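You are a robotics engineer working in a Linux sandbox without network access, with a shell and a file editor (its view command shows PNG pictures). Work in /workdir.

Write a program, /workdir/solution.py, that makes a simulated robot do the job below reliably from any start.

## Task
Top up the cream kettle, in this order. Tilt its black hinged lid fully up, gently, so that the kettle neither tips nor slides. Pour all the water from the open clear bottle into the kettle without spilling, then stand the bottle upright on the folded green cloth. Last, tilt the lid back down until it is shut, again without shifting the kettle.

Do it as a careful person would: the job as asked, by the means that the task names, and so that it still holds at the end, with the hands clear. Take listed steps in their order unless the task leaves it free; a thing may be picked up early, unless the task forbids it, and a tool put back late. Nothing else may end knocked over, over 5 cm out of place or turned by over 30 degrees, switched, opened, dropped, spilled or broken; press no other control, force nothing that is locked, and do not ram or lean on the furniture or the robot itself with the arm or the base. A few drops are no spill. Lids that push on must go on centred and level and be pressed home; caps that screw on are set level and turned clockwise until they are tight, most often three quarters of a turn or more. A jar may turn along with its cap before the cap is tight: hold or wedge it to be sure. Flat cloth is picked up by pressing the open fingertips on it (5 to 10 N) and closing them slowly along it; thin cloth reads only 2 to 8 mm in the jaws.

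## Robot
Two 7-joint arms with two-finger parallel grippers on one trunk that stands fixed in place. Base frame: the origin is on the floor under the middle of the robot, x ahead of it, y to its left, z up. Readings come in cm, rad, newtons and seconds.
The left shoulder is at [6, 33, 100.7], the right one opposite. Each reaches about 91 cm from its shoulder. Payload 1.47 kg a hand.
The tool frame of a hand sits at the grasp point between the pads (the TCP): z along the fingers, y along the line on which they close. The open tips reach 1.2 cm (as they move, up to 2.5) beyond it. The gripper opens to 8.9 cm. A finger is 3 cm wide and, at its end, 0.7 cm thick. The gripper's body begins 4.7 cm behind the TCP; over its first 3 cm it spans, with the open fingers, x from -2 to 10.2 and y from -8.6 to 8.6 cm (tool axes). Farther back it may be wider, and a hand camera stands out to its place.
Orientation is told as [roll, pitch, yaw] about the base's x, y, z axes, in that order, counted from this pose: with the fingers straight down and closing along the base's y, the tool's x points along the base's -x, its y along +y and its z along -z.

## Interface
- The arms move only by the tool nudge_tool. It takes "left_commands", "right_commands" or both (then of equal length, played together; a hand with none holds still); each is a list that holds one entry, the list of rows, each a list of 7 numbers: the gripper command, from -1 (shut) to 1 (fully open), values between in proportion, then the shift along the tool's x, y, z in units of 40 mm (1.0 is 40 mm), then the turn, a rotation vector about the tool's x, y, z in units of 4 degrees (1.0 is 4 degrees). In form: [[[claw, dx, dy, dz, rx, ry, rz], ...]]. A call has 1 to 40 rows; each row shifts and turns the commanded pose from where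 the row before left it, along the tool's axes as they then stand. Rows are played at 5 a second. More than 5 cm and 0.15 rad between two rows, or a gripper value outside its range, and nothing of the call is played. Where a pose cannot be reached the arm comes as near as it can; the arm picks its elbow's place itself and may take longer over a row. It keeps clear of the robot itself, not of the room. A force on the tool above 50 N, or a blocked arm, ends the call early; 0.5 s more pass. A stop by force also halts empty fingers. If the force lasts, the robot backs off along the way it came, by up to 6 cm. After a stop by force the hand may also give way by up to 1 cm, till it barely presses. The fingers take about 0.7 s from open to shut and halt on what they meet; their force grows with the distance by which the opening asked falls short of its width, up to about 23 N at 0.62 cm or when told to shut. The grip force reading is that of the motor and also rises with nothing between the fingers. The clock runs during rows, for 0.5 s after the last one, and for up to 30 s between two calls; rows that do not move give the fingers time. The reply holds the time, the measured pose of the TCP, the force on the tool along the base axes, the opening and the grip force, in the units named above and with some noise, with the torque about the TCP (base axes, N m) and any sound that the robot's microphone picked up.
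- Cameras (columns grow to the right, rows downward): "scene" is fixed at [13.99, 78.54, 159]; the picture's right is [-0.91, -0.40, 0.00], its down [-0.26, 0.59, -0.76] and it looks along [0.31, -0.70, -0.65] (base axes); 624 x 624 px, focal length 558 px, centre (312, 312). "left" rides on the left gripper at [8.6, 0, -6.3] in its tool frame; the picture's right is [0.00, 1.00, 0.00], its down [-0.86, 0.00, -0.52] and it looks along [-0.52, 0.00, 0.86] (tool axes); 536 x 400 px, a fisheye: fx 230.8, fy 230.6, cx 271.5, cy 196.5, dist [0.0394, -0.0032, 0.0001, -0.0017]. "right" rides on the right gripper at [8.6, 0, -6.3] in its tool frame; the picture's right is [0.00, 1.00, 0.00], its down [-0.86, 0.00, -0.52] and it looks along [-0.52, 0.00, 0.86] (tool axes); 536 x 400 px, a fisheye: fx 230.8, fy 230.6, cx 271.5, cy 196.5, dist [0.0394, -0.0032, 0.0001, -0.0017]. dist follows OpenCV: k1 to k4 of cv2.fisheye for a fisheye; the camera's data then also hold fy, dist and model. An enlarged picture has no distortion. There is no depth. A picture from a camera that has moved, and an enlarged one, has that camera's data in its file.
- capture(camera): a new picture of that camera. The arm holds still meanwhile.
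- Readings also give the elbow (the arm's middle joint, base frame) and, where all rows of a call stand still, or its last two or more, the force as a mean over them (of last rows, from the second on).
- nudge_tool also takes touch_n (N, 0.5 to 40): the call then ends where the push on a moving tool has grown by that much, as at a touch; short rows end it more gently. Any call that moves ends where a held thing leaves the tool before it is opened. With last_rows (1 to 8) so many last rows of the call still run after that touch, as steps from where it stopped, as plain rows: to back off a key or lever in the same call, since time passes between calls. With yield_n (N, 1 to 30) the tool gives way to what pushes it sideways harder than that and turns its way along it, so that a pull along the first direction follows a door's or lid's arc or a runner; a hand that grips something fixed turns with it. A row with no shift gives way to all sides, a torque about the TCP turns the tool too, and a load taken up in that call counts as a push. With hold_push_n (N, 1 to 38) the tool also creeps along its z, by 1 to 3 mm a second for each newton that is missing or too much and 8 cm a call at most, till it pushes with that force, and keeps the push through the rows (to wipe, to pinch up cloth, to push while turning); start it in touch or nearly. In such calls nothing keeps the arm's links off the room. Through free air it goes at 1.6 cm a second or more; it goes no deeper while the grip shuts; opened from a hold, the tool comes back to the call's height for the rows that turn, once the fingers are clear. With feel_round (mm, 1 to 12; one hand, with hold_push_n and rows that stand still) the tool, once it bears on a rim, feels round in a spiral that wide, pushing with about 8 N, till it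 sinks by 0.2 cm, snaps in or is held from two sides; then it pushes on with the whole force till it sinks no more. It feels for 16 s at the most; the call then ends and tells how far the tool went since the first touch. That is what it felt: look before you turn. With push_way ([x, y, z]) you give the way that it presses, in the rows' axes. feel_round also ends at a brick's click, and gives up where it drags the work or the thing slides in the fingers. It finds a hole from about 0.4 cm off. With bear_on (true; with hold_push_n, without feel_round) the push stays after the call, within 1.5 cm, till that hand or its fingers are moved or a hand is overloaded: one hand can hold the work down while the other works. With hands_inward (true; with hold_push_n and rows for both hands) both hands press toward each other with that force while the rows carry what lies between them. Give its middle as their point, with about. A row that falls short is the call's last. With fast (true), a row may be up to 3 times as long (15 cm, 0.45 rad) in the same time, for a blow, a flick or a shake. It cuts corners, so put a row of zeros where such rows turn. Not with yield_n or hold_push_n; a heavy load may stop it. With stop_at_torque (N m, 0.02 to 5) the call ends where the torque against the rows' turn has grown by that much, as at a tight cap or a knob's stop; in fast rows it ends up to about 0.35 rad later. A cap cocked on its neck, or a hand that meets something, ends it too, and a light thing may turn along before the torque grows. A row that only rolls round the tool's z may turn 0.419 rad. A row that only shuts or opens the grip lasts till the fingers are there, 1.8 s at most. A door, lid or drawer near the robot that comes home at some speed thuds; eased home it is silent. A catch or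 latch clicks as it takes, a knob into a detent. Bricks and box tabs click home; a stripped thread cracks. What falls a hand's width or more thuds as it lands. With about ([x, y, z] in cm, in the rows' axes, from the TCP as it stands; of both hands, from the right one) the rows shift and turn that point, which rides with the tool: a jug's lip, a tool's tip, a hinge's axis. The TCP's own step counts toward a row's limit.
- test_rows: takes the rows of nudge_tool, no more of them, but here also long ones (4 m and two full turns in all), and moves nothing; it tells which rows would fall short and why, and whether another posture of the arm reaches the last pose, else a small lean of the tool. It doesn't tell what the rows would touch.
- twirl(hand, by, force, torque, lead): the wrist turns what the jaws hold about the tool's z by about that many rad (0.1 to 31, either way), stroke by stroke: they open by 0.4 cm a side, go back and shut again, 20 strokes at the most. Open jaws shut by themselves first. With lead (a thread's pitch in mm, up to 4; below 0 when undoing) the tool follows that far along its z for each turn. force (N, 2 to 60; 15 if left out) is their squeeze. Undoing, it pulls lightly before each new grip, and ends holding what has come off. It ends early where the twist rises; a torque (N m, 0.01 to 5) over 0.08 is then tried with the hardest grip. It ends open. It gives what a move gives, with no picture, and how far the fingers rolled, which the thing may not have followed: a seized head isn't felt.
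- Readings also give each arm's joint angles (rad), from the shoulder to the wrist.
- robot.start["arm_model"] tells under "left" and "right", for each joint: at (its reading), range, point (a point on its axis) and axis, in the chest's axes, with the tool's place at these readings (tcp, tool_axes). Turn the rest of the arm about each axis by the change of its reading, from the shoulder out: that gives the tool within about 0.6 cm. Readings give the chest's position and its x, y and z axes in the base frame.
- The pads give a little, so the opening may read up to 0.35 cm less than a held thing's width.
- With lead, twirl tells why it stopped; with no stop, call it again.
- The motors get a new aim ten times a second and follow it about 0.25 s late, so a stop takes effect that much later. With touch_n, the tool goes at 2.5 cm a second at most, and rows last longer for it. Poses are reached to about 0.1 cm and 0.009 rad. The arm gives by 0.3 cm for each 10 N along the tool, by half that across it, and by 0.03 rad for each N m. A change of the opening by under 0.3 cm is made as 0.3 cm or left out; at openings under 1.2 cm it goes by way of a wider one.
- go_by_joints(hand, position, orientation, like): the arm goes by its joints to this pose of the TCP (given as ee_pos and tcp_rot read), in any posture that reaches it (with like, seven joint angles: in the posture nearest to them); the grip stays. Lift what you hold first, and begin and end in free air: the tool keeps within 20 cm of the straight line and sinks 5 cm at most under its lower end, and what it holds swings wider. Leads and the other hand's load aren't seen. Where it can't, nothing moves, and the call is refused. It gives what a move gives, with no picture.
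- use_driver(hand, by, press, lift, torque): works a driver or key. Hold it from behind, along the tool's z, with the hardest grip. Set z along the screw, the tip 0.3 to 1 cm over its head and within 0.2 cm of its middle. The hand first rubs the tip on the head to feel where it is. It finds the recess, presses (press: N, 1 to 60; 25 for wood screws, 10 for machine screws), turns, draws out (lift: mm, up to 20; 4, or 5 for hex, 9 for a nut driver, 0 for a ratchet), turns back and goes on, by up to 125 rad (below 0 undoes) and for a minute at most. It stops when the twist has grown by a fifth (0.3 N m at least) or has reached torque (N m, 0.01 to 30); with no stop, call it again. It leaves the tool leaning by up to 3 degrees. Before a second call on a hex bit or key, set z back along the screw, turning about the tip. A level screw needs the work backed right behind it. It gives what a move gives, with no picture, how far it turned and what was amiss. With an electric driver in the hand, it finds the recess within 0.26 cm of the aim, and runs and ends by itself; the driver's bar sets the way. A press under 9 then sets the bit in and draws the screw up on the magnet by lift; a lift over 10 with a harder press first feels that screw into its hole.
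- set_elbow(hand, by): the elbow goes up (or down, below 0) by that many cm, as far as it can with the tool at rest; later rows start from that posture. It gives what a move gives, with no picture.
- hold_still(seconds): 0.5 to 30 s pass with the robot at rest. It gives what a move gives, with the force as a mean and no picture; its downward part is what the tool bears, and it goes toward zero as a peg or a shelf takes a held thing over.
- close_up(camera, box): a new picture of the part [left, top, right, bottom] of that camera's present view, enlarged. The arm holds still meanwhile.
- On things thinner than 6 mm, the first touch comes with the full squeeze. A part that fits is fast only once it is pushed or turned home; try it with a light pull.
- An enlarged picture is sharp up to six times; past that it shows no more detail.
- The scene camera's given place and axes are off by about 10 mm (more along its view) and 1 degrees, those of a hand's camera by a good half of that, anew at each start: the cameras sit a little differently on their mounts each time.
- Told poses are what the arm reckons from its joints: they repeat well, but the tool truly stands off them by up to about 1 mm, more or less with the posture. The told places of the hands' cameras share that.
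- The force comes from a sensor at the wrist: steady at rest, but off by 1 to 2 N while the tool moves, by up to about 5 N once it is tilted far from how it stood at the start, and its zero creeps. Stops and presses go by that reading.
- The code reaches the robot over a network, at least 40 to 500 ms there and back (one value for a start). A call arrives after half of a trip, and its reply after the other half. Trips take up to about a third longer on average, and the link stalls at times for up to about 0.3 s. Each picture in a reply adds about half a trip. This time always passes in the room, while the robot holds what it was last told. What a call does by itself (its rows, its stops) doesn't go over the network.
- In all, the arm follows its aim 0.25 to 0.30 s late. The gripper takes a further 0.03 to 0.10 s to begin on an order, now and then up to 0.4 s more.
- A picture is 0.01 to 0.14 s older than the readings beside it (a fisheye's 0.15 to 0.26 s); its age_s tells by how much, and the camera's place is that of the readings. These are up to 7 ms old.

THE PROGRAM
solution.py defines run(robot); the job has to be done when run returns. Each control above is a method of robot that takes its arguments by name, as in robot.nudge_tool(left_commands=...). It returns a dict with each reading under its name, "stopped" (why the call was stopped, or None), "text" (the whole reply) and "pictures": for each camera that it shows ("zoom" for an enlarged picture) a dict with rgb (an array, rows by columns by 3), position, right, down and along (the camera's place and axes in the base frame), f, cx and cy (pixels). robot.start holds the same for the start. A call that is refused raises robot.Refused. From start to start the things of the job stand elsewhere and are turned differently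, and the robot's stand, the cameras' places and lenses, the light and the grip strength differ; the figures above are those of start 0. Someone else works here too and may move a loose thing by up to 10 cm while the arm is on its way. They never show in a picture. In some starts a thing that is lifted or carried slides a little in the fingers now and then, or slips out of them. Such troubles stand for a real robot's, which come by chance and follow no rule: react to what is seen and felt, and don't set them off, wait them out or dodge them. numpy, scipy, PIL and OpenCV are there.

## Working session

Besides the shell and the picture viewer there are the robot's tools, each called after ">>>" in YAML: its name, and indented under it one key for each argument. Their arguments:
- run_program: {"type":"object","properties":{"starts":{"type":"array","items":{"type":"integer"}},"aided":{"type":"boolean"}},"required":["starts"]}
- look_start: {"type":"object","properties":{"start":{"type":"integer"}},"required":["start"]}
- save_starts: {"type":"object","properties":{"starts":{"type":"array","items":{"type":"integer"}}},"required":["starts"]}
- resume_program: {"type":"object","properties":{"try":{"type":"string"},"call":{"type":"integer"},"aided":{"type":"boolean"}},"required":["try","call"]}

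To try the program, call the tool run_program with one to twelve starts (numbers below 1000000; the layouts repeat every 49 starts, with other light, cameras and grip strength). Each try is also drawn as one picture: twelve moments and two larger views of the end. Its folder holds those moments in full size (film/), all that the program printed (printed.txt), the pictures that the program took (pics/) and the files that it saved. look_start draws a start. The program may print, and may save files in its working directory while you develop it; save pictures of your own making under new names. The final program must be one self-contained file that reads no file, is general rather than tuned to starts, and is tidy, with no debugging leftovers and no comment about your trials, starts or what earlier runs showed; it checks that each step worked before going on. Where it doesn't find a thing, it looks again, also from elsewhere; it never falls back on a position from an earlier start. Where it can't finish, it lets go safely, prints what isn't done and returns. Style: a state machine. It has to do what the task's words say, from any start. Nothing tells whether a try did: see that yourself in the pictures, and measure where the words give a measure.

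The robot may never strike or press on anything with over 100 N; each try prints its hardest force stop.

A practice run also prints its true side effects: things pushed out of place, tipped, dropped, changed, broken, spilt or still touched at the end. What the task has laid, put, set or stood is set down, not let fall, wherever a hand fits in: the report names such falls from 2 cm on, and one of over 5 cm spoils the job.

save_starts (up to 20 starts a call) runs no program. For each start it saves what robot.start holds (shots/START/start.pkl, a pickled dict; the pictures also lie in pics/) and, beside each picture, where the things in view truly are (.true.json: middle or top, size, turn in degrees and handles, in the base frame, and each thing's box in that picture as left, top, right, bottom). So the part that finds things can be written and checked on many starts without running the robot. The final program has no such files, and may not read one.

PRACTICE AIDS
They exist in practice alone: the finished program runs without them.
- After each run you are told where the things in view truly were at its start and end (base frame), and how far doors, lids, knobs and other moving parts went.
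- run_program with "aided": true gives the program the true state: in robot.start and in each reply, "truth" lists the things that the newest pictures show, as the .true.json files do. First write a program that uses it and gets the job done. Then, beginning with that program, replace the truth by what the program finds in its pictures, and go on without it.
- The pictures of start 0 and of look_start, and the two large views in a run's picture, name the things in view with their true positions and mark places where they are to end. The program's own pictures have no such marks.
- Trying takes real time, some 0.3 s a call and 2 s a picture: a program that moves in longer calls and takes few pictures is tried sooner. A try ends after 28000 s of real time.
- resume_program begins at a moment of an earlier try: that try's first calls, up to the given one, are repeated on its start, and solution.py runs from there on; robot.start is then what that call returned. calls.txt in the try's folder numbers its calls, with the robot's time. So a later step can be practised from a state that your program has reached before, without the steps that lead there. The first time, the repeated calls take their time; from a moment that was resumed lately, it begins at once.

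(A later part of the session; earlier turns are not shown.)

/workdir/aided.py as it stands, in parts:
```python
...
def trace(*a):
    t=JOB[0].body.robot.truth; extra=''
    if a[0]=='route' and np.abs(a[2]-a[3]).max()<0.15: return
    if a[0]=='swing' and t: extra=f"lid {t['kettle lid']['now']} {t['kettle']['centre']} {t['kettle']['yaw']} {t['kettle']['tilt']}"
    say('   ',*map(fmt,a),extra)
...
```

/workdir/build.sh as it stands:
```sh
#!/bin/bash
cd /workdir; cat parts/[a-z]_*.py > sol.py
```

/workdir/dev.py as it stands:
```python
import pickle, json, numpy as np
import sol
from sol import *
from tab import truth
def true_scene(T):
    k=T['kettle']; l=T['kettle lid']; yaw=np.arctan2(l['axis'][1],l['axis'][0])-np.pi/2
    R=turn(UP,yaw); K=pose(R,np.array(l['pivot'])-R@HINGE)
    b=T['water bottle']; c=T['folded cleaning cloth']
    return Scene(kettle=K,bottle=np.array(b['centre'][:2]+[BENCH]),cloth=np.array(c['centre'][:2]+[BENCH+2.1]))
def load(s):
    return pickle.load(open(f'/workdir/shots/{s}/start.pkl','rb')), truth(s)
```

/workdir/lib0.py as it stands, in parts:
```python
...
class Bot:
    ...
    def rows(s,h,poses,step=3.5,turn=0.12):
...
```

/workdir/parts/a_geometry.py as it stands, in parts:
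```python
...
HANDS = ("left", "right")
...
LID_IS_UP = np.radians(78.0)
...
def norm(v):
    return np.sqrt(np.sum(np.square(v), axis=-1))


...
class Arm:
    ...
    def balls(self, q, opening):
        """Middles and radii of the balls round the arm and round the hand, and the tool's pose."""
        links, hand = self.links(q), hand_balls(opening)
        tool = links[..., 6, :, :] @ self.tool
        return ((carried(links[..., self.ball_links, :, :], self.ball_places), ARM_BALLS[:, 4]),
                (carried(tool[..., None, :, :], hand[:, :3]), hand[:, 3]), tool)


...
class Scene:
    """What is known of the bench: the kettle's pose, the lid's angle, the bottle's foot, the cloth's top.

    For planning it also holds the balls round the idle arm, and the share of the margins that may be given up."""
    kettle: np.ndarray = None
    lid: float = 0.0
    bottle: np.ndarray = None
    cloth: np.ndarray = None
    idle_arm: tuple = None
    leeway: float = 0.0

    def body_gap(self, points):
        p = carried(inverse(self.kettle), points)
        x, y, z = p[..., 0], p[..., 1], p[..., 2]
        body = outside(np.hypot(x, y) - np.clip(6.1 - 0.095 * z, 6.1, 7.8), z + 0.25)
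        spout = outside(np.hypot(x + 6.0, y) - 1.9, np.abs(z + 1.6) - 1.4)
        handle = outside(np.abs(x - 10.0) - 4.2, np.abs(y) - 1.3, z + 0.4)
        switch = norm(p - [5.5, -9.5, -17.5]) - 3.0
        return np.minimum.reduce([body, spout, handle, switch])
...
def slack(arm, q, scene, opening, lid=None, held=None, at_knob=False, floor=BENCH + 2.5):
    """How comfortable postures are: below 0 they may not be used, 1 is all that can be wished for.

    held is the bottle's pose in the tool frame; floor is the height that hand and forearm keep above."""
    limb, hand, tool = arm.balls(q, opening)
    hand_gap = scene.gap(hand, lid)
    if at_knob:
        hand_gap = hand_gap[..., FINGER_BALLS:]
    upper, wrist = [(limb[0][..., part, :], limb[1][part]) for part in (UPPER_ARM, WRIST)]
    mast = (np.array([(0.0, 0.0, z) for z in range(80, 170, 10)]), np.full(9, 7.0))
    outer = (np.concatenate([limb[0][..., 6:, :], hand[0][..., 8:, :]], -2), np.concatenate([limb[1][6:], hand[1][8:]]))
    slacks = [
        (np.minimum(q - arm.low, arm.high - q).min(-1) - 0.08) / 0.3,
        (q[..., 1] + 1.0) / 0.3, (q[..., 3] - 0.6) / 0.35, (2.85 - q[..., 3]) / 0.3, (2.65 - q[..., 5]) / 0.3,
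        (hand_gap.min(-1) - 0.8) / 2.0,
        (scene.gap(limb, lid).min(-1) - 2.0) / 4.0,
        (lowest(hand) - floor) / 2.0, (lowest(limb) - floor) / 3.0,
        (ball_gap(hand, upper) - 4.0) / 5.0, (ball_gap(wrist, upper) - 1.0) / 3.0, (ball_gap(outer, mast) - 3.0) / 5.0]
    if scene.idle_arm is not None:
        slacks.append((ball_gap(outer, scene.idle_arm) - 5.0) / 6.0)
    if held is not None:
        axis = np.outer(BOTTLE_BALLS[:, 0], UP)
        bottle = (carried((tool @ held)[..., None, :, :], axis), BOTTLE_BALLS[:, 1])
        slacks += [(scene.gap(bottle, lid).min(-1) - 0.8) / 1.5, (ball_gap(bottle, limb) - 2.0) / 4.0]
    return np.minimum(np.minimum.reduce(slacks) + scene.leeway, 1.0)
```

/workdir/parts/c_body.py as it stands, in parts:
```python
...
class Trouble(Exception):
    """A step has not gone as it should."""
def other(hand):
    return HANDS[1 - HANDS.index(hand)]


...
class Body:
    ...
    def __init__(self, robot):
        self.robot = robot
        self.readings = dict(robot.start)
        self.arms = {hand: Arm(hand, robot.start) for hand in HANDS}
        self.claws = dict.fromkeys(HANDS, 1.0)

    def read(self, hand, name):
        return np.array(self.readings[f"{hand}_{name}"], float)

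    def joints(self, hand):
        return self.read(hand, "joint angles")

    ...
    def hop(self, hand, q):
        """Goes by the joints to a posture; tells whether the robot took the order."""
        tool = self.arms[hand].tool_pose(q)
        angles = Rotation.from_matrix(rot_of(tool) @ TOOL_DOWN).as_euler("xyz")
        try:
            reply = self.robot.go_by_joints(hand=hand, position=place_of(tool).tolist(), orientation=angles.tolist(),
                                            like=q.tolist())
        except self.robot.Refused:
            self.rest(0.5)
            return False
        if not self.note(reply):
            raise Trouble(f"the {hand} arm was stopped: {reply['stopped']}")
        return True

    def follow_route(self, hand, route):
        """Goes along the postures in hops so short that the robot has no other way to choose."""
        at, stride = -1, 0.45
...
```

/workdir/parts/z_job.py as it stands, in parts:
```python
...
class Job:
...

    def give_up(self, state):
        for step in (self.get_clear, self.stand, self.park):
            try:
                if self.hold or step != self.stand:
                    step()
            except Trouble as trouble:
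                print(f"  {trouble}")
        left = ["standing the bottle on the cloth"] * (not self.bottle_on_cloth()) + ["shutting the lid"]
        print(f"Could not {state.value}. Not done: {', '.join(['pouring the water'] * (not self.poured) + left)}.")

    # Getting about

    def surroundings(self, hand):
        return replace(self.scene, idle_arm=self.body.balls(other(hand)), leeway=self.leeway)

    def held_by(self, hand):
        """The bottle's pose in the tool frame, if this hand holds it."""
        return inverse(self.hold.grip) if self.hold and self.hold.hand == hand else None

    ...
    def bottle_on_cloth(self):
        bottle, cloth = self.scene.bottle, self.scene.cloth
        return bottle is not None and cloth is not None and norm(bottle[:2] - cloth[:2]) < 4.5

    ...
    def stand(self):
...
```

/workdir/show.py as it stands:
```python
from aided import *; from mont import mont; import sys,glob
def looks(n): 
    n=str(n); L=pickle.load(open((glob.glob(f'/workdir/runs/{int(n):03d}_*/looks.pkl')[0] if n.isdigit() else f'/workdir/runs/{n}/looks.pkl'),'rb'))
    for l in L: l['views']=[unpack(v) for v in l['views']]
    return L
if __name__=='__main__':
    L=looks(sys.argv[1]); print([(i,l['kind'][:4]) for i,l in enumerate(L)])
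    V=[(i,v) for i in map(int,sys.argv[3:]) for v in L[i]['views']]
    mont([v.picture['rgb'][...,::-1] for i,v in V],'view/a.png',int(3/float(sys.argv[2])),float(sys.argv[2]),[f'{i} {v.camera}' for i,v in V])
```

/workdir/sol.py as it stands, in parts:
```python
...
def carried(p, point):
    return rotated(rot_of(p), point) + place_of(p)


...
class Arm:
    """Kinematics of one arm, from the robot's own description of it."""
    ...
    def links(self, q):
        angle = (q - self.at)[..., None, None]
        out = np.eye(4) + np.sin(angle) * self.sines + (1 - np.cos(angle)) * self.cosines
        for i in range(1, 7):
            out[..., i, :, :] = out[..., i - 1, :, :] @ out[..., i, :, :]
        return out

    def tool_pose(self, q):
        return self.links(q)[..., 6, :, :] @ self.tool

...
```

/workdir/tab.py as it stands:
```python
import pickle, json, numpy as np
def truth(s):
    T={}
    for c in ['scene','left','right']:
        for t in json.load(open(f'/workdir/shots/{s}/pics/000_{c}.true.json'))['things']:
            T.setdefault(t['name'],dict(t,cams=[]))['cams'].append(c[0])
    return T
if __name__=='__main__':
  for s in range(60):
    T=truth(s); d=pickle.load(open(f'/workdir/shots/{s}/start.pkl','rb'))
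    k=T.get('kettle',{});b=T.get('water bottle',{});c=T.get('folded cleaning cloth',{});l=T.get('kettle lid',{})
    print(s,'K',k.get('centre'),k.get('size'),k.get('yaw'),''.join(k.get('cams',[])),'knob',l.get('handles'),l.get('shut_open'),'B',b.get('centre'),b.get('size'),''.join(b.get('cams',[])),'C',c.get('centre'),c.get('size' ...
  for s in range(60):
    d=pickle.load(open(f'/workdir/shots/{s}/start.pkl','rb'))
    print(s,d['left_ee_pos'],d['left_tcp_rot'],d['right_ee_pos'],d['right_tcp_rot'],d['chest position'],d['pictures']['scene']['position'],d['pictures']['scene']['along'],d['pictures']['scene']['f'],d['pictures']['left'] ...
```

```bash
cd /workdir; cat > tq2.py <<'EOF'
from dev import *
np.set_printoptions(suppress=True,precision=1,linewidth=170)
d,T=load(11); a=Arm('right',d); rows=[]
for l in open('runs/027_start11/trace.txt').readlines()[1:]:
    q2,q5,q6=map(float,l.split()[:3]); dev=np.abs(np.array(l.split('[')[2].split(']')[0].split(),float)).max()
    q=np.array([-1.8,q2,1.96,2.25,q5,q6,-1.2]); L=a.links(q); P=carried(L,a.points); t=a.tool_pose(q)
    rows.append((dev,q2,q5,q6,*P[3:,2],t[2,3],*(10*t[2,:3])))
for r in sorted(rows)[::-1][:45]: print(np.array(r))
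EOF
python tq2.py
```

```text
[  2.8   1.5  -0.4  -0.5 104.8 115.6 115.6 123.9 131.7   8.4   1.4   5.2]
[  2.5   1.5  -0.4  -0.2 104.8 115.6 115.6 123.5 129.    8.9   2.6   3.7]
[  2.3   1.5  -0.4   0.1 104.8 115.6 115.6 122.4 125.1   9.2   3.4   1.9]
[  2.    1.5  -0.4   0.4 104.8 115.6 115.6 120.6 120.4   9.3   3.6  -0.1]
[  1.7   1.5  -1.    0.7 104.8 115.6 115.6 118.3 112.1   5.5   7.3  -4.1]
[  1.5   0.9  -1.   -0.2 120.5 120.2 120.2 128.1 128.6   2.    9.8   0.4]
[  1.4   1.2  -1.    0.4 113.2 118.7 118.7 122.5 117.3   3.8   8.6  -3.4]
[  1.4   1.5  -1.    0.4 104.8 115.6 115.6 121.6 119.6   5.8   8.   -1.3]
[  1.3   1.5  -1.   -0.5 104.8 115.6 115.6 127.4 137.4   4.9   5.6   6.7]
[  1.3   1.2  -1.   -0.5 113.2 118.7 118.7 130.2 138.    3.5   7.8   5.2]
[  1.3   1.2  -1.   -0.2 113.2 118.7 118.7 128.5 132.1   3.9   8.9   2.4]
[  1.2   1.5  -1.   -0.2 104.8 115.6 115.6 126.4 132.8   5.5   7.2   4.3]
[  1.2   1.5  -1.    0.1 104.8 115.6 115.6 124.4 126.7   5.8   8.    1.6]
[  1.1   1.2  -1.    0.1 113.2 118.7 118.7 125.8 125.    4.    9.1  -0.5]
[  0.6   1.5   1.    0.7 104.8 115.6 115.6 119.  127.8   5.8  -5.6   5.9]
[  0.6   1.5  -0.4   0.7 104.8 115.6 115.6 118.4 115.2   9.2   3.3  -2.1]
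[  0.5   1.5   1.    1.1 104.8 115.6 115.6 121.6 131.6   6.7  -3.2   6.6]
[  0.4   1.2   0.    0.4 113.2 118.7 118.7 120.9 118.6   9.8   1.4  -1.5]
[  0.3   1.5   0.    0.7 104.8 115.6 115.6 118.6 118.6  10.    0.2   0. ]
[  0.3   1.2   0.    0.7 113.2 118.7 118.7 119.1 114.8   9.5   0.8  -2.9]
[  0.2   1.5   0.    1.1 104.8 115.6 115.6 116.9 114.7   9.9  -0.   -1.5]
[  0.1   1.5  -0.4   1.1 104.8 115.6 115.6 115.1 108.4   8.7   2.1  -4.5]
[  0.1   1.2   1.   -0.5 113.2 118.7 118.7 113.8 111.2   6.8  -7.1  -1.8]
[  0.1   1.2   1.   -0.2 113.2 118.7 118.7 114.9 114.2   6.7  -7.5  -0.4]
[  0.1   1.2   0.4   0.1 113.2 118.7 118.7 120.1 120.6   9.7  -2.4   0.3]
[  0.1   0.9   0.4   0.1 120.5 120.2 120.2 120.8 117.9   9.8  -0.4  -1.9]
[  0.1   1.5   1.   -0.5 104.8 115.6 115.6 109.8 108.7   4.5  -8.9  -0.8]
[  0.1   1.5   0.4  -0.2 104.8 115.6 115.6 116.8 120.2   8.5  -4.8   2.3]
[  0.1   1.5   1.   -0.2 104.8 115.6 115.6 111.8 113.6   4.6  -8.8   1.2]
[  0.1   1.5   0.   -0.2 104.8 115.6 115.6 120.4 124.9   9.5  -1.1   3. ]
[  0.1   1.2   0.   -0.2 113.2 118.7 118.7 123.8 126.    9.8   1.4   1.5]
[  0.1   0.9  -0.4   0.1 120.5 120.2 120.2 124.5 120.8   7.    6.7  -2.5]
[  0.1   1.5   0.4  -0.5 104.8 115.6 115.6 115.8 118.5   8.3  -5.3   1.8]
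[  0.1   1.2   0.4   0.4 113.2 118.7 118.7 119.7 119.6   9.7  -2.3  -0.1]
[  0.1   1.2   0.4  -0.2 113.2 118.7 118.7 120.3 121.4   9.7  -2.5   0.7]
[  0.1   1.2  -0.4   0.1 113.2 118.7 118.7 124.5 124.    8.5   5.3  -0.3]
[  0.1   0.9   1.   -0.5 120.5 120.2 120.2 116.7 112.8   8.4  -4.8  -2.6]
[  0.1   0.9   0.4   0.4 120.5 120.2 120.2 119.4 115.3   9.5  -1.1  -2.8]
[  0.1   0.9   0.4  -0.2 120.5 120.2 120.2 122.1 120.8  10.   -0.   -0.9]
[  0.1   0.9   0.   -0.2 120.5 120.2 120.2 125.2 124.9   9.2   3.8  -0.2]
[  0.1   0.9  -0.4  -0.2 120.5 120.2 120.2 127.4 127.7   7.1   7.    0.2]
[  0.1   1.5   0.4   1.1 104.8 115.6 115.6 118.9 121.8   9.6  -1.8   1.9]
[  0.1   1.5   0.4   0.4 104.8 115.6 115.6 118.3 122.3   9.   -3.4   2.7]
[  0.1   1.5   0.   -0.5 104.8 115.6 115.6 120.1 125.5   9.1  -2.1   3.6]
[  0.1   1.2   0.   -0.5 113.2 118.7 118.7 124.7 128.9   9.6   0.8   2.8]
```

```bash
cd /workdir; python - <<'EOF'
def edit(p,*pairs):
    s=open(p).read()
    for a,b in pairs:
        assert s.count(a)==1,(a,s.count(a)); s=s.replace(a,b)
    open(p,'w').write(s)
edit('parts/a_geometry.py',
('''    For planning it also holds the balls round the idle arm, and the share of the margins that may be given up."""''',
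'''    For planning it also holds the balls round the idle arm, the postures that the robot would not take
    and the share of the margins that may be given up."""'''),
("    leeway: float = 0.0\n","    shunned: tuple = ()\n    leeway: float = 0.0\n"),
("    if scene.idle_arm is not None:\n","    slacks += [(norm(q - posture) - 0.6) / 0.5 for posture in scene.shunned]\n    if scene.idle_arm is not None:\n"))
edit('parts/c_body.py',
("        self.claws = dict.fromkeys(HANDS, 1.0)\n","        self.claws = dict.fromkeys(HANDS, 1.0)\n        self.shunned = dict.fromkeys(HANDS, ())\n"),
('''            raise Trouble(f"the {hand} arm was stopped: {reply['stopped']}")
''','''            raise Trouble(f"the {hand} arm was stopped: {reply['stopped']}")
        if np.abs(self.joints(hand) - q).max() > 0.9:
            self.shunned[hand] += (q,)
            raise Trouble(f"the {hand} arm has taken another posture than it was to")
'''))
edit('parts/z_job.py',
("idle_arm=self.body.balls(other(hand)), leeway=self.leeway)","idle_arm=self.body.balls(other(hand)), shunned=self.body.shunned[hand], leeway=self.leeway)"))
s=open('parts/z_job.py').read(); a=s.index("    def give_up"); b=s.index("    # Getting about")
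s=s[:a]+'''    def give_up(self, state):
        """Lets go of everything as safely as it can and tells what is left undone."""
        for step in (self.get_clear, self.put_down, self.get_clear, self.park):
            try:
                step()
            except Trouble as trouble:
                print(f"  {trouble}")
        done = {"tilting the lid up": self.poured or self.scene.lid > LID_IS_UP, "pouring the water": self.poured,
                "standing the empty bottle on the cloth": self.poured and self.bottle_on_cloth(), "shutting the lid": False}
        print(f"Could not {state.value}. Not done: {', '.join(step for step in done if not done[step])}.")

    def put_down(self):
        if self.hold:
            self.stand()

'''+s[b:]
open('parts/z_job.py','w').write(s)
EOF
./build.sh; cat > solution.py <<'EOF'
import sys; sys.path.insert(0,'/workdir')
import aided
def run(robot): aided.run(robot)
EOF
python -c "import aided"; (nohup sh -c 'for i in $(seq 100); do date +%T; free -m | sed -n 2p; sleep 30; done' > mon.txt 2>&1 &)
```

```text
(no output)
```

>>> run_program:
  starts: [15,16,17,18,19,20,23,24,25,26,27,29]
  aided: true

```text
start 15: the program ran to its end; ended at 523 s after 394 calls; force stops 0; side effects: none; picture: runs/028_start15/film.png
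truly, at the start (base frame, cm): kettle lid middle [67.1, -7.8, 95.9], turned to -0.0 degrees (shut 0.0, open 82.0); water bottle middle [70.6, 8.4, 86.6], turned -58.0 degrees; kettle middle [64.3, -8.2, 85.8], turned -171.0 degrees; folded cleaning cloth middle [59.8, 32.5, 77.0], turned -18.0 degrees
truly, at the end (base frame, cm): kettle lid middle [67.0, -7.9, 95.9], turned to -0.0 degrees (shut 0.0, open 82.0); water bottle middle [59.5, 32.6, 88.7], turned -53.0 degrees; kettle middle [64.2, -8.3, 85.8], turned -170.0 degrees; folded cleaning cloth middle [59.8, 32.5, 77.0], turned -18.0 degrees
truly, parts that move: kettle lid turns from 0 (shut) to 82 (open) degrees: -0 at the start, -0 to 82 on the way, -0 at the end; kettle switch turns from 0 (shut) to 14 (open) degrees: -0 at the start, -0 to -0 on the way, 0 at the end
  no standing bottle is to be seen
  no standing bottle is to be seen
  no standing bottle is to be seen
The kettle is topped up and shut, and the bottle stands on the cloth.

start 16: the program ran to its end; ended at 499 s after 389 calls; force stops 0; side effects: spilled 21 ml or g; something was spilt; picture: runs/028_start16/film.png
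truly, at the start (base frame, cm): kettle lid middle [64.9, -36.2, 95.9], turned to -0.0 degrees (shut 0.0, open 82.0); water bottle middle [67.3, -4.5, 86.6], turned 89.0 degrees; kettle middle [62.1, -36.0, 85.8], turned 176.0 degrees; folded cleaning cloth middle [70.7, 21.2, 77.0], turned 147.0 degrees
truly, at the end (base frame, cm): kettle lid middle [64.9, -36.2, 95.9], turned to -0.0 degrees (shut 0.0, open 82.0); water bottle middle [71.6, 21.0, 88.7], turned 137.0 degrees; kettle middle [62.1, -36.0, 85.8], turned 176.0 degrees; folded cleaning cloth middle [70.7, 21.2, 77.0], turned 147.0 degrees
truly, parts that move: kettle lid turns from 0 (shut) to 82 (open) degrees: -0 at the start, -0 to 82 on the way, -0 at the end; kettle switch turns from 0 (shut) to 14 (open) degrees: -0 at the start, -0 to -0 on the way, 0 at the end
  the bottle has slid in the fingers
  the bottle has slid in the fingers
  the bottle has slid in the fingers
The kettle is topped up and shut, and the bottle stands on the cloth.

start 17: the program ran to its end; ended at 451 s after 295 calls; force stops 0; side effects: none; picture: runs/028_start17/film.png
truly, at the start (base frame, cm): kettle lid middle [60.5, -35.0, 95.9], turned to -0.0 degrees (shut 0.0, open 82.0); water bottle middle [52.9, 19.5, 86.6], turned -59.0 degrees; kettle middle [61.5, -37.6, 85.8], turned -68.0 degrees; folded cleaning cloth middle [60.5, 42.8, 77.0], turned -42.0 degrees
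truly, at the end (base frame, cm): kettle lid middle [60.6, -35.0, 95.9], turned to -0.0 degrees (shut 0.0, open 82.0); water bottle middle [60.9, 43.0, 88.7], turned -50.0 degrees; kettle middle [61.5, -37.7, 85.8], turned -69.0 degrees; folded cleaning cloth middle [60.5, 42.8, 77.0], turned -42.0 degrees
truly, parts that move: kettle lid turns from 0 (shut) to 82 (open) degrees: -0 at the start, -0 to 82 on the way, -0 at the end; kettle switch turns from 0 (shut) to 14 (open) degrees: -0 at the start, -0 to -0 on the way, 0 at the end
The kettle is topped up and shut, and the bottle stands on the cloth.

start 18: the program ran to its end; ended at 778 s after 890 calls; force stops 0; side effects: water bottle tipped; water bottle was dropped, not set down; picture: runs/028_start18/film.png
truly, at the start (base frame, cm): kettle lid middle [75.0, -22.9, 95.9], turned to -0.0 degrees (shut 0.0, open 82.0); water bottle middle [55.3, 15.3, 86.6], turned 60.0 degrees; kettle middle [76.7, -25.2, 85.8], turned -54.0 degrees; folded cleaning cloth middle [59.5, 44.3, 77.0], turned 21.0 degrees
truly, at the end (base frame, cm): kettle lid middle [78.0, -26.9, 101.6], turned to 82.0 degrees (shut 0.0, open 82.0); water bottle middle [84.2, -5.9, 79.2], turned 33.0 degrees; kettle middle [76.7, -25.1, 85.8], turned -54.0 degrees; folded cleaning cloth middle [59.5, 44.3, 77.0], turned 21.0 degrees
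truly, parts that move: kettle lid turns from 0 (shut) to 82 (open) degrees: -0 at the start, -0 to 82 on the way, 82 at the end; kettle switch turns from 0 (shut) to 14 (open) degrees: -0 at the start, -0 to -0 on the way, 0 at the end
  the left arm was stopped: stopped (left hand): the held thing left the tool; the commanded pose is now the measured one
  no standing bottle is to be seen
  no standing bottle is to be seen
  no standing bottle is to be seen
  no standing bottle is to be seen
  no standing bottle is to be seen
  not everything was found
  no standing bottle is to be seen
  no standing bottle is to be seen
  no standing bottle is to be seen
  no standing bottle is to be seen
  no standing bottle is to be seen
  not everything was found
  no standing bottle is to be seen
  no standing bottle is to be seen
  no standing bottle is to be seen
  no standing bottle is to be seen
  no standing bottle is to be seen
  not everything was found
  no standing bottle is to be seen
  no standing bottle is to be seen
  no standing bottle is to be seen
  no standing bottle is to be seen
  no standing bottle is to be seen
  not everything was found
  no standing bottle is to be seen
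  no standing bottle is to be seen
  no standing bottle is to be seen
  no standing bottle is to be seen
  no standing bottle is to be seen
  not everything was found
Could not see what is left to do. Not done: standing the empty bottle on the cloth, shutting the lid.

start 19: the program ran to its end; ended at 511 s after 323 calls; force stops 0; side effects: none; picture: runs/028_start19/film.png
truly, at the start (base frame, cm): kettle lid middle [60.6, -38.1, 95.9], turned to -0.0 degrees (shut 0.0, open 82.0); water bottle middle [69.6, 1.9, 86.6], turned -75.0 degrees; kettle middle [60.2, -40.9, 85.8], turned -97.0 degrees; folded cleaning cloth middle [54.1, 44.6, 77.0], turned -29.0 degrees
truly, at the end (base frame, cm): kettle lid middle [60.3, -38.4, 95.9], turned to -0.0 degrees (shut 0.0, open 82.0); water bottle middle [53.9, 44.4, 88.7], turned -15.0 degrees; kettle middle [59.9, -41.1, 85.8], turned -97.0 degrees; folded cleaning cloth middle [54.1, 44.6, 77.0], turned -28.0 degrees
truly, parts that move: kettle lid turns from 0 (shut) to 82 (open) degrees: -0 at the start, -0 to 82 on the way, -0 at the end; kettle switch turns from 0 (shut) to 14 (open) degrees: -0 at the start, -0 to -0 on the way, 0 at the end
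  the bottle has slid in the fingers
The kettle is topped up and shut, and the bottle stands on the cloth.

start 20: the program ran to its end; ended at 501 s after 304 calls; force stops 0; side effects: none; picture: runs/028_start20/film.png
truly, at the start (base frame, cm): kettle lid middle [61.3, -26.9, 95.9], turned to -0.0 degrees (shut 0.0, open 82.0); water bottle middle [50.2, 5.0, 86.6], turned 104.0 degrees; kettle middle [61.7, -29.7, 85.8], turned -81.0 degrees; folded cleaning cloth middle [57.2, 22.7, 77.0], turned -62.0 degrees
truly, at the end (base frame, cm): kettle lid middle [61.1, -27.2, 95.9], turned to -0.0 degrees (shut 0.0, open 82.0); water bottle middle [56.9, 22.5, 88.7], turned 80.0 degrees; kettle middle [61.4, -30.0, 85.8], turned -82.0 degrees; folded cleaning cloth middle [57.2, 22.7, 77.0], turned -62.0 degrees
truly, parts that move: kettle lid turns from 0 (shut) to 82 (open) degrees: -0 at the start, -0 to 82 on the way, -0 at the end; kettle switch turns from 0 (shut) to 14 (open) degrees: -0 at the start, -0 to -0 on the way, 0 at the end
The kettle is topped up and shut, and the bottle stands on the cloth.

start 23: the program ran to its end; ended at 456 s after 294 calls; force stops 0; side effects: none; picture: runs/028_start23/film.png
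truly, at the start (base frame, cm): kettle lid middle [75.3, -20.4, 96.1], turned to -0.0 degrees (shut 0.0, open 82.0); water bottle middle [70.0, 21.4, 86.6], turned 175.0 degrees; kettle middle [73.5, -22.2, 85.9], turned -137.0 degrees; folded cleaning cloth middle [55.8, 39.3, 77.0], turned -128.0 degrees
truly, at the end (base frame, cm): kettle lid middle [75.3, -20.5, 96.1], turned to -0.0 degrees (shut 0.0, open 82.0); water bottle middle [55.4, 39.3, 88.7], turned 136.0 degrees; kettle middle [73.5, -22.3, 85.9], turned -137.0 degrees; folded cleaning cloth middle [55.8, 39.3, 77.0], turned -128.0 degrees
truly, parts that move: kettle lid turns from 0 (shut) to 82 (open) degrees: -0 at the start, -0 to 82 on the way, -0 at the end; kettle switch turns from 0 (shut) to 14 (open) degrees: 0 at the start, 0 to 0 on the way, 0 at the end
The kettle is topped up and shut, and the bottle stands on the cloth.

start 24: the program ran to its end; ended at 575 s after 353 calls; force stops 0; side effects: none; picture: runs/028_start24/film.png
truly, at the start (base frame, cm): kettle lid middle [70.0, -22.5, 96.1], turned to -0.0 degrees (shut 0.0, open 82.0); water bottle middle [58.1, -5.1, 86.6], turned 12.0 degrees; kettle middle [67.5, -22.3, 85.9], turned 177.0 degrees; folded cleaning cloth middle [54.3, 22.7, 77.0], turned 178.0 degrees
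truly, at the end (base frame, cm): kettle lid middle [70.0, -22.4, 96.1], turned to -0.0 degrees (shut 0.0, open 82.0); water bottle middle [54.5, 22.7, 88.7], turned 83.0 degrees; kettle middle [67.5, -22.3, 85.9], turned 177.0 degrees; folded cleaning cloth middle [54.3, 22.7, 77.0], turned 178.0 degrees
truly, parts that move: kettle lid turns from 0 (shut) to 82 (open) degrees: -0 at the start, -0 to 82 on the way, -0 at the end; kettle switch turns from 0 (shut) to 14 (open) degrees: 0 at the start, 0 to 0 on the way, 0 at the end
  the right arm has taken another posture than it was to
  no clear route for the right arm
The kettle is topped up and shut, and the bottle stands on the cloth.

start 25: the program ran to its end; ended at 471 s after 306 calls; force stops 0; side effects: none; picture: runs/028_start25/film.png
truly, at the start (base frame, cm): kettle lid middle [56.4, -26.7, 95.9], turned to -0.0 degrees (shut 0.0, open 82.0); water bottle middle [71.3, 3.4, 86.6], turned 63.0 degrees; kettle middle [59.0, -27.7, 85.8], turned -20.0 degrees; folded cleaning cloth middle [56.3, 38.4, 77.0], turned 24.0 degrees
truly, at the end (base frame, cm): kettle lid middle [56.4, -26.7, 95.9], turned to -0.0 degrees (shut 0.0, open 82.0); water bottle middle [56.3, 38.0, 88.7], turned 100.0 degrees; kettle middle [59.0, -27.7, 85.8], turned -20.0 degrees; folded cleaning cloth middle [56.3, 38.4, 77.0], turned 24.0 degrees
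truly, parts that move: kettle lid turns from 0 (shut) to 82 (open) degrees: -0 at the start, -0 to 82 on the way, -0 at the end; kettle switch turns from 0 (shut) to 14 (open) degrees: -0 at the start, -0 to -0 on the way, 0 at the end
The kettle is topped up and shut, and the bottle stands on the cloth.

start 26: the program ran to its end; ended at 464 s after 330 calls; force stops 0; side effects: none; picture: runs/028_start26/film.png
truly, at the start (base frame, cm): kettle lid middle [74.6, -7.5, 95.9], turned to -0.0 degrees (shut 0.0, open 82.0); water bottle middle [67.8, 10.1, 86.6], turned 158.0 degrees; kettle middle [73.7, -10.1, 85.8], turned -109.0 degrees; folded cleaning cloth middle [63.9, 26.3, 77.0], turned 179.0 degrees
truly, at the end (base frame, cm): kettle lid middle [74.6, -7.5, 95.9], turned to -0.0 degrees (shut 0.0, open 82.0); water bottle middle [64.1, 26.0, 88.7], turned 177.0 degrees; kettle middle [73.7, -10.1, 85.8], turned -109.0 degrees; folded cleaning cloth middle [63.9, 26.3, 77.0], turned 179.0 degrees
truly, parts that move: kettle lid turns from 0 (shut) to 82 (open) degrees: -0 at the start, -0 to 82 on the way, -0 at the end; kettle switch turns from 0 (shut) to 14 (open) degrees: -0 at the start, -0 to -0 on the way, 0 at the end
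The kettle is topped up and shut, and the bottle stands on the cloth.

start 27: the program ran to its end; ended at 503 s after 298 calls; force stops 0; side effects: none; picture: runs/028_start27/film.png
truly, at the start (base frame, cm): kettle lid middle [64.2, -35.5, 95.9], turned to -0.0 degrees (shut 0.0, open 82.0); water bottle middle [54.6, 10.5, 86.6], turned 101.0 degrees; kettle middle [66.4, -33.8, 85.8], turned 40.0 degrees; folded cleaning cloth middle [56.3, 32.1, 77.0], turned -1.0 degrees
truly, at the end (base frame, cm): kettle lid middle [64.3, -35.5, 95.9], turned to -0.0 degrees (shut 0.0, open 82.0); water bottle middle [56.0, 32.0, 88.7], turned 25.0 degrees; kettle middle [66.5, -33.7, 85.8], turned 40.0 degrees; folded cleaning cloth middle [56.3, 32.1, 77.0], turned -1.0 degrees
truly, parts that move: kettle lid turns from 0 (shut) to 82 (open) degrees: -0 at the start, -0 to 82 on the way, -0 at the end; kettle switch turns from 0 (shut) to 14 (open) degrees: -0 at the start, -0 to -0 on the way, 0 at the end
The kettle is topped up and shut, and the bottle stands on the cloth.

start 29: the program ran to its end; ended at 438 s after 314 calls; force stops 0; side effects: none; picture: runs/028_start29/film.png
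truly, at the start (base frame, cm): kettle lid middle [64.1, -28.5, 95.9], turned to -0.0 degrees (shut 0.0, open 82.0); water bottle middle [63.4, 0.0, 86.6], turned -167.0 degrees; kettle middle [62.3, -26.3, 85.8], turned 131.0 degrees; folded cleaning cloth middle [49.4, 25.0, 77.0], turned -155.0 degrees
truly, at the end (base frame, cm): kettle lid middle [64.1, -28.4, 95.9], turned to -0.0 degrees (shut 0.0, open 82.0); water bottle middle [49.5, 25.0, 88.7], turned -113.0 degrees; kettle middle [62.3, -26.3, 85.8], turned 132.0 degrees; folded cleaning cloth middle [49.4, 25.0, 77.0], turned -154.0 degrees
truly, parts that move: kettle lid turns from 0 (shut) to 82 (open) degrees: -0 at the start, -0 to 82 on the way, -0 at the end; kettle switch turns from 0 (shut) to 14 (open) degrees: -0 at the start, -0 to -0 on the way, 0 at the end
The kettle is topped up and shut, and the bottle stands on the cloth.
```

```bash
cd /workdir; sort -k3 -n mon.txt | grep Mem | tail -1; for s in 16 18 19; do echo "== $s"; grep -v swing runs/028_start$s/trace.txt | grep -E "grip|^[0-9]|^  [a-z]|way|truth" | sed -n '5,48p' | cut -c1-150; done
```

```text
Mem:            3984        2479        1474          13         265        1505
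== 16
173 s: see what is left to do
188 s: take the bottle
    take way {facing:-0.62 score:1. hand:right pour:{facing:-1.36 veer:-0.16 wary:0.64 score:1. hand:right}} [-0.6  0.   9.3] 
    eye 11 grip [0.07 0.03 0.34] tilt 0/0 grip [-0.64  0.    9.32]
247 s: pour the water into the kettle
    eye 12 grip [ 0.21 -0.06  0.41] tilt 0/0 grip [-0.64  0.    9.32]
    eye 13 grip [-0.02  0.06 -1.49] tilt 0/0 grip [-0.56  0.   11.05]
  the bottle has slid in the fingers
249 s: get clear
251 s: see what is left to do
251 s: pour the water into the kettle
    eye 16 grip [ 0.16  0.04 -2.88] tilt 0/0 grip [-0.62  0.   12.56]
    eye 17 grip [ 0.36 -0.02 -4.09] tilt 1/0 grip [-0.82  0.   13.76]
    eye 19 grip [ 1.4   0.03 -2.25] tilt 37/31 grip [-1.77  0.   11.94]
  the bottle has slid in the fingers
269 s: get clear
274 s: see what is left to do
274 s: pour the water into the kettle
    eye 22 grip [-0.22 -0.01 -4.4 ] tilt 5/7 grip [-0.24  0.   14.04]
    eye 23 grip [-0.23 -0.   -4.47] tilt 0/2 grip [-0.24  0.   14.04]
    eye 25 grip [ 0.88 -0.04 -2.13] tilt 39/30 grip [-1.26  0.   11.75]
  the bottle has slid in the fingers
290 s: get clear
296 s: see what is left to do
296 s: pour the water into the kettle
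    eye 28 grip [ 0.9   0.04 -2.11] tilt 0/9 grip [-1.26  0.   11.75]
    eye 29 grip [ 0.88  0.04 -2.08] tilt 0/9 grip [-1.26  0.   11.75]
    eye 31 grip [ 1.11 -0.04 -3.12] tilt 32/23 grip [-1.46  0.   12.72]
    eye 33 grip [ 1.44 -0.01 -1.46] tilt 58/48 grip [-1.75  0.   11.  ]
    eye 35 grip [ 1.42  0.01 -1.45] tilt 120/109 grip [-1.75  0.   11.  ]
350 s: stand the bottle down
    eye 36 grip [ 1.37  0.02 -1.37] tilt 0/11 grip [-1.75  0.   11.  ]
    stand way {facing:0.03 score:1. hand:right} [70.5 21.  78. ] 
    eye 37 grip [-0.37 -0.05 -0.  ] tilt 7/11 grip [-0.04  0.    9.61]
    eye 39 grip [-0.49 -0.07  0.16] tilt 1/5 grip [0.2  0.   9.86]
   [truth] 371.5 water bottle moved [70.8, 21.0, 88.8] -> [71.6, 21.0, 88.7] 0
386 s: see what is left to do
399 s: tilt the lid shut
    lid way {spin:-1.68 lean:-0.99 slip:0. score:1. hand:right} 
485 s: see what is left to do
== 18
157 s: see what is left to do
164 s: take the bottle
    take way {facing:0.56 score:1. hand:left pour:{facing:-0.3 veer:-1.38 wary:0.01 score:1. hand:left}} [-0.6  0.   9.3] 
    eye 11 grip [ 0.16  0.03 -0.18] tilt 0/0 grip [-0.65  0.    9.35]
223 s: pour the water into the kettle
    eye 12 grip [ 0.16  0.01 -0.24] tilt 0/1 grip [-0.5   0.    9.46]
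    eye 13 grip [ 0.11 -0.03  0.21] tilt 1/0 grip [-0.42  0.    9.12]
    eye 15 grip [ 0.19 -0.   -0.02] tilt 31/31 grip [-0.53  0.    9.29]
    eye 17 grip [-0.14  0.05 -0.07] tilt 57/56 grip [-0.    0.    9.89]
    eye 19 grip [-0.15  0.04  0.29] tilt 120/120 grip [-0.04  0.    9.53]
275 s: stand the bottle down
    eye 20 grip [-0.22 -0.    0.17] tilt 0/2 grip [0.09 0.   9.7 ]
    stand way {facing:-0.38 score:1. hand:left} [59.5 44.  78. ] 
  the left arm was stopped: stopped (left hand): the held thing left the tool; the commanded pose is now the measured one
280 s: get clear
   [truth] 279.9 water bottle moved [85.2, -7.9, 81.5] -> [84.2, -5.9, 79.2] 90
286 s: see what is left to do
  no standing bottle is to be seen
  no standing bottle is to be seen
  no standing bottle is to be seen
  no standing bottle is to be seen
  no standing bottle is to be seen
  not everything was found
370 s: get clear
370 s: see what is left to do
  no standing bottle is to be seen
  no standing bottle is to be seen
  no standing bottle is to be seen
  no standing bottle is to be seen
  no standing bottle is to be seen
  not everything was found
464 s: get clear
464 s: see what is left to do
  no standing bottle is to be seen
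  no standing bottle is to be seen
  no standing bottle is to be seen
  no standing bottle is to be seen
  no standing bottle is to be seen
  not everything was found
564 s: get clear
564 s: see what is left to do
  no standing bottle is to be seen
  no standing bottle is to be seen
  no standing bottle is to be seen
== 19
168 s: see what is left to do
177 s: take the bottle
    take way {facing:0.09 score:1. hand:left pour:{facing:-0.43 veer:-1.45 wary:0.09 score:1. hand:left}} [-0.6  0.   9.3] 
    eye 11 grip [0.05 0.02 0.19] tilt 0/0 grip [-0.61  0.    9.36]
246 s: pour the water into the kettle
    eye 12 grip [0.01 0.02 0.33] tilt 1/1 grip [-0.37  0.    9.52]
    eye 13 grip [-0.11  0.03  0.27] tilt 2/3 grip [-0.1  0.  10.1]
    eye 15 grip [-0.28  0.03  0.06] tilt 31/31 grip [ 0.17  0.   10.87]
  the bottle has slid in the fingers
257 s: get clear
263 s: see what is left to do
263 s: pour the water into the kettle
    eye 18 grip [-0.31  0.09  0.26] tilt 0/2 grip [ 0.17  0.   10.72]
    eye 19 grip [-0.29  0.01  0.32] tilt 0/2 grip [ 0.14  0.   10.59]
    eye 21 grip [-0.27  0.04  0.02] tilt 31/31 grip [ 0.13  0.   10.87]
    eye 23 grip [-0.34  0.1   0.48] tilt 58/58 grip [ 0.2   0.   10.37]
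    eye 25 grip [-0.33  0.01  0.64] tilt 120/120 grip [ 0.22  0.   10.25]
328 s: stand the bottle down
    eye 26 grip [-0.29 -0.02  0.31] tilt 0/2 grip [ 0.15  0.   10.62]
    stand way {facing:1.05 score:1. hand:left} [54.  44.5 78. ] 
    eye 27 grip [-0.18 -0.04  0.71] tilt 0/3 grip [ 0.15  0.   10.62]
    eye 29 grip [-0.11  0.01  0.66] tilt 0/3 grip [ 0.15  0.   10.62]
372 s: see what is left to do
384 s: tilt the lid shut
    lid way {spin:-2.92 lean:0.4 slip:0. score:1. hand:right} 
491 s: see what is left to do
```

```bash
cd /workdir; cat > lg.py <<'EOF'
import pickle,sys,numpy as np
L=pickle.load(open(f'/workdir/runs/{sys.argv[1]}/log.pkl','rb')); h=sys.argv[2]; t0,t1=map(float,sys.argv[3:5]); t=0
for n,k,r in L:
    if 'time_s' in r and f'{h}_ee_pos' in r and t0<=r['time_s']<=t1:
        b=[x for x in r.get('truth',[]) if x['name']=='water bottle']
        print(r['time_s'],n[:6],r[f'{h}_ee_pos'],r[f'{h}_tcp_rot'],r[f'{h}_opening'],r[f'{h}_finger_force'],r[f'{h}_contact_force'],b and (b[0]['centre'],b[0]['tilt']),r['stopped'] or '',r.get('sound',''))
EOF
python lg.py 028_start18 left 215 290; python - <<'EOF'
import pickle
L=pickle.load(open('/workdir/runs/028_start18/log.pkl','rb'))
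for n,k,r in L:
    if r.get('stopped'): print(r['text'][:1500]); print([k for k in r])
EOF
```

```text
215.7 nudge_ [54.97, 14.92, 85.14] [0.002, 1.309, -2.578] 6.32 27.0 [0.4, -0.4, -0.2] ([55.4, 15.2, 86.6], 0)  
218.0 nudge_ [54.97, 14.96, 87.12] [0.004, 1.309, -2.576] 6.32 26.8 [0.1, -0.3, -1.7] ([55.4, 15.2, 88.6], 0)  
223.4 nudge_ [54.91, 14.83, 113.27] [0.004, 1.309, -2.576] 6.16 22.6 [0.4, -0.6, -1.7] ([55.2, 15.0, 114.7], 1)  
225.3 go_by_ [66.34, 4.53, 111.88] [0.012, 1.302, -2.868] 6.16 22.5 [0.8, -0.3, -1.9] ([66.6, 4.6, 113.3], 0)  
226.6 go_by_ [72.61, -2.41, 112.54] [-0.007, 1.302, 3.138] 6.16 22.2 [1.0, -0.1, -1.9] ([72.9, -2.4, 113.9], 0)  
227.8 go_by_ [75.41, -9.94, 113.37] [-0.009, 1.309, 2.832] 6.16 22.3 [1.3, -0.1, -2.2] ([75.7, -10.0, 114.7], 1)  
233.3 nudge_ [75.45, -10.3, 104.26] [-1.007, 0.921, 1.908] 6.16 21.8 [1.0, -0.3, -2.1] ([75.7, -11.1, 105.4], 31)  
238.4 nudge_ [75.57, -8.75, 100.2] [-1.224, 0.504, 1.762] 6.12 22.2 [0.9, -0.4, -1.9] ([75.6, -9.4, 100.6], 56)  
245.3 nudge_ [76.1, -8.76, 100.06] [-1.307, 0.189, 1.756] 6.12 22.4 [0.8, -0.4, -2.0] ([76.1, -9.5, 100.2], 75)  
250.9 nudge_ [76.03, -9.24, 102.07] [-1.405, -0.147, 1.752] 6.12 22.3 [0.9, -0.3, -2.0] ([76.1, -10.0, 102.0], 95)  
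256.6 nudge_ [75.87, -11.28, 105.3] [-1.513, -0.478, 1.78] 6.12 26.7 [0.7, -0.7, -1.1] ([76.0, -12.0, 104.9], 115)  
258.9 nudge_ [75.8, -11.91, 106.17] [-1.545, -0.559, 1.796] 6.12 27.1 [1.0, -0.7, -1.1] ([75.9, -12.6, 105.7], 120)  
261.5 hold_s [75.8, -11.91, 106.18] [-1.545, -0.559, 1.796] 6.12 27.3 [1.0, -0.6, -1.2] ([75.9, -12.6, 105.7], 120)  
264.1 hold_s [75.8, -11.91, 106.18] [-1.545, -0.559, 1.796] 6.12 27.4 [1.0, -0.8, -1.1] ([75.9, -12.6, 105.7], 120)  
270.4 nudge_ [75.97, -9.47, 100.87] [-1.18, 0.558, 1.803] 6.12 26.4 [0.9, -0.3, -1.4] ([76.0, -10.1, 101.3], 53)  
275.0 nudge_ [75.98, -10.06, 113.62] [-0.014, 1.276, 2.826] 6.12 26.9 [1.3, -0.4, -1.3] ([76.1, -10.1, 114.4], 2)  
278.5 go_by_ [75.28, 0.11, 120.4] [0.004, 1.271, 2.822] 6.12 26.8 [1.0, -0.8, -1.4] ([75.5, 0.1, 121.2], 2)  
279.9 go_by_ [75.6, 8.69, 121.44] [0.017, 1.269, 2.848] 0.0 21.3 [1.1, 3.0, 0.6] ([85.2, -7.9, 81.5], 110) stopped (left hand): the held thing left the tool; the commanded pose is now the measured one 
283.9 nudge_ [75.5, 8.24, 121.19] [0.026, 1.262, 2.85] 8.88 0.1 [1.2, -0.5, -0.9] ([84.2, -5.9, 79.2], 90)  
284.8 nudge_ [75.62, 8.65, 121.41] [0.023, 1.274, 2.857] 8.88 0.1 [1.3, -0.4, -0.6] ([84.2, -5.9, 79.2], 90)  
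285.7 nudge_ [75.48, 8.75, 122.35] [0.004, 1.267, 2.84] 8.88 0.1 [1.1, -0.5, -0.7] ([84.2, -5.9, 79.2], 90)  
287.2 go_by_ [73.88, 30.36, 125.77] [-0.387, 1.04, 2.806] 8.88 0.0 [0.6, 0.0, -0.6] ([84.2, -5.9, 79.2], 90)  
288.6 go_by_ [64.14, 46.54, 126.2] [-0.29, 0.794, 3.013] 8.88 0.1 [0.5, 0.0, 0.2] ([84.2, -5.9, 79.2], 90)  
289.9 go_by_ [51.58, 54.0, 124.86] [-0.007, 0.663, 3.077] 8.88 0.0 [0.5, -0.1, -0.2] ([84.2, -5.9, 79.2], 90)  
time_s: 279.9
left_ee_pos: [75.6, 8.69, 121.44]
left_tcp_rot: [0.017, 1.269, 2.848]
left_contact_force: [1.1, 3.0, 0.6]
left_moment: [-0.09, 0.04, -0.29]
left_opening: 0.0
left_finger_force: 21.3
left_joint angles: [0.168, 0.298, 0.106, 1.613, -0.705, -0.047, 0.667]
left_elbow: [19.31, 30.2, 127.19]
right_ee_pos: [30.38, -52.39, 128.05]
right_tcp_rot: [-0.527, 1.138, -2.825]
right_contact_force: [1.3, 0.0, 1.4]
right_moment: [-0.11, 0.19, 0.21]
right_opening: 4.97
right_finger_force: 0.1
right_joint angles: [0.047, -0.648, -0.948, 1.854, 0.7, 1.772, -1.295]
right_elbow: [-9.0, -37.98, 125.89]
chest position: [-0.02, 0.04, 100.69]
chest axes: [[1.0, 0.0001, 0.0002], [-0.0001, 1.0, -0.0005], [-0.0002, 0.0005, 1.0]]
heard: thud
stopped (left hand): the held thing left the tool; the commanded pose is now the measured one
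['stopped', 'text', 'time_s', 'left_ee_pos', 'left_tcp_rot', 'left_contact_force', 'left_moment', 'left_opening', 'left_finger_force', 'left_joint angles', 'left_elbow', 'right_ee_pos', 'right_tcp_rot', 'right_contact_force', 'right_moment', 'right_opening', 'right_finger_force', 'right_joint angles', 'right_elbow', 'chest position', 'chest axes', 'heard', 'stopped (left hand)', 'truth']
```

View /workdir/runs/028_start18/film.png

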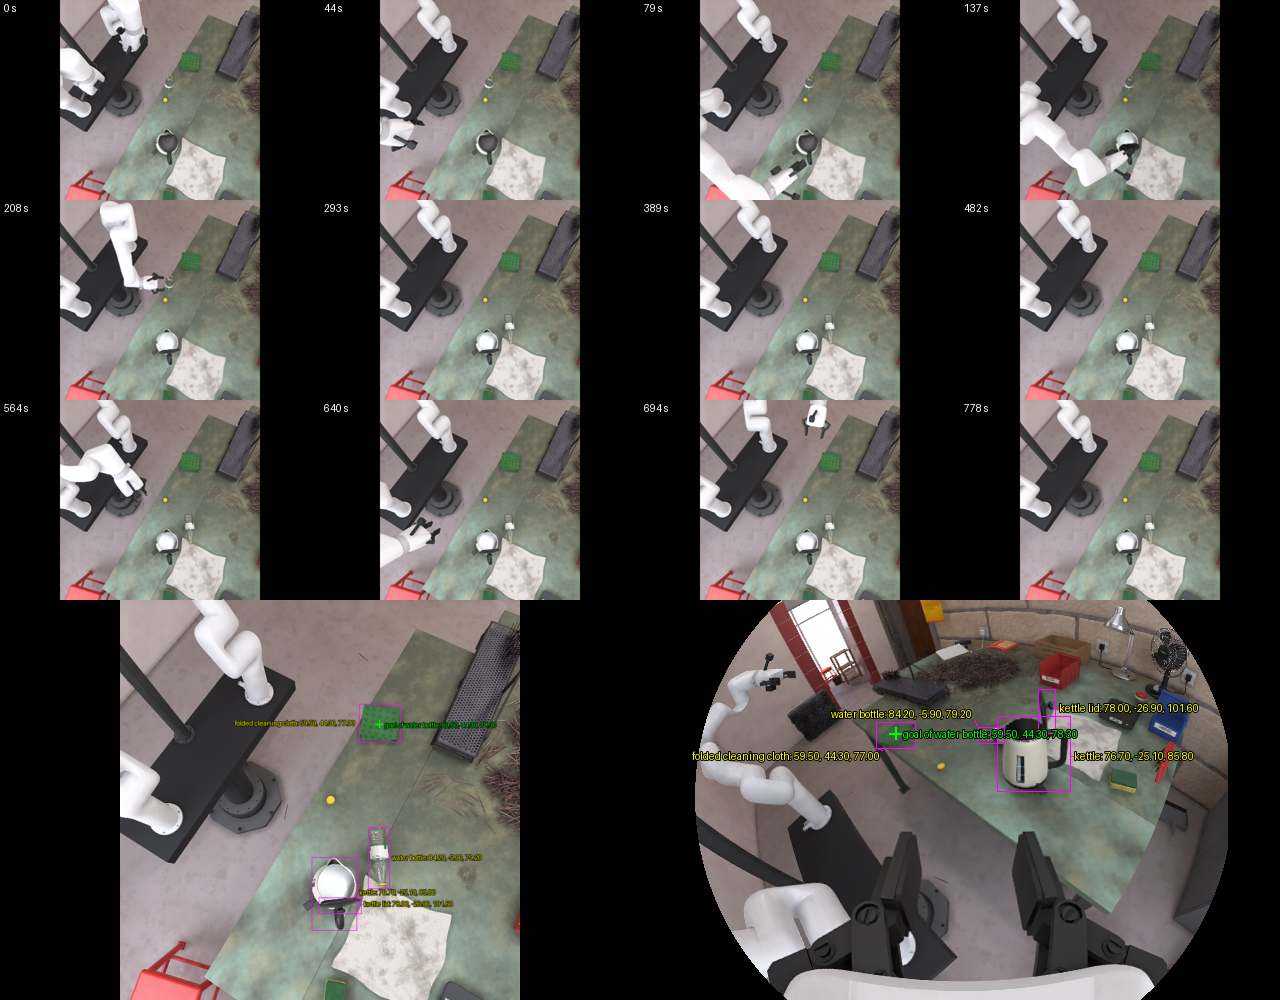

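```bash
cd /workdir; python show.py 028_start16 0.75 13 17 33 | cut -c1-50
```

```text
[(0, 'cali'), (1, 'ever'), (2, 'kett'), (3, 'kett'
```

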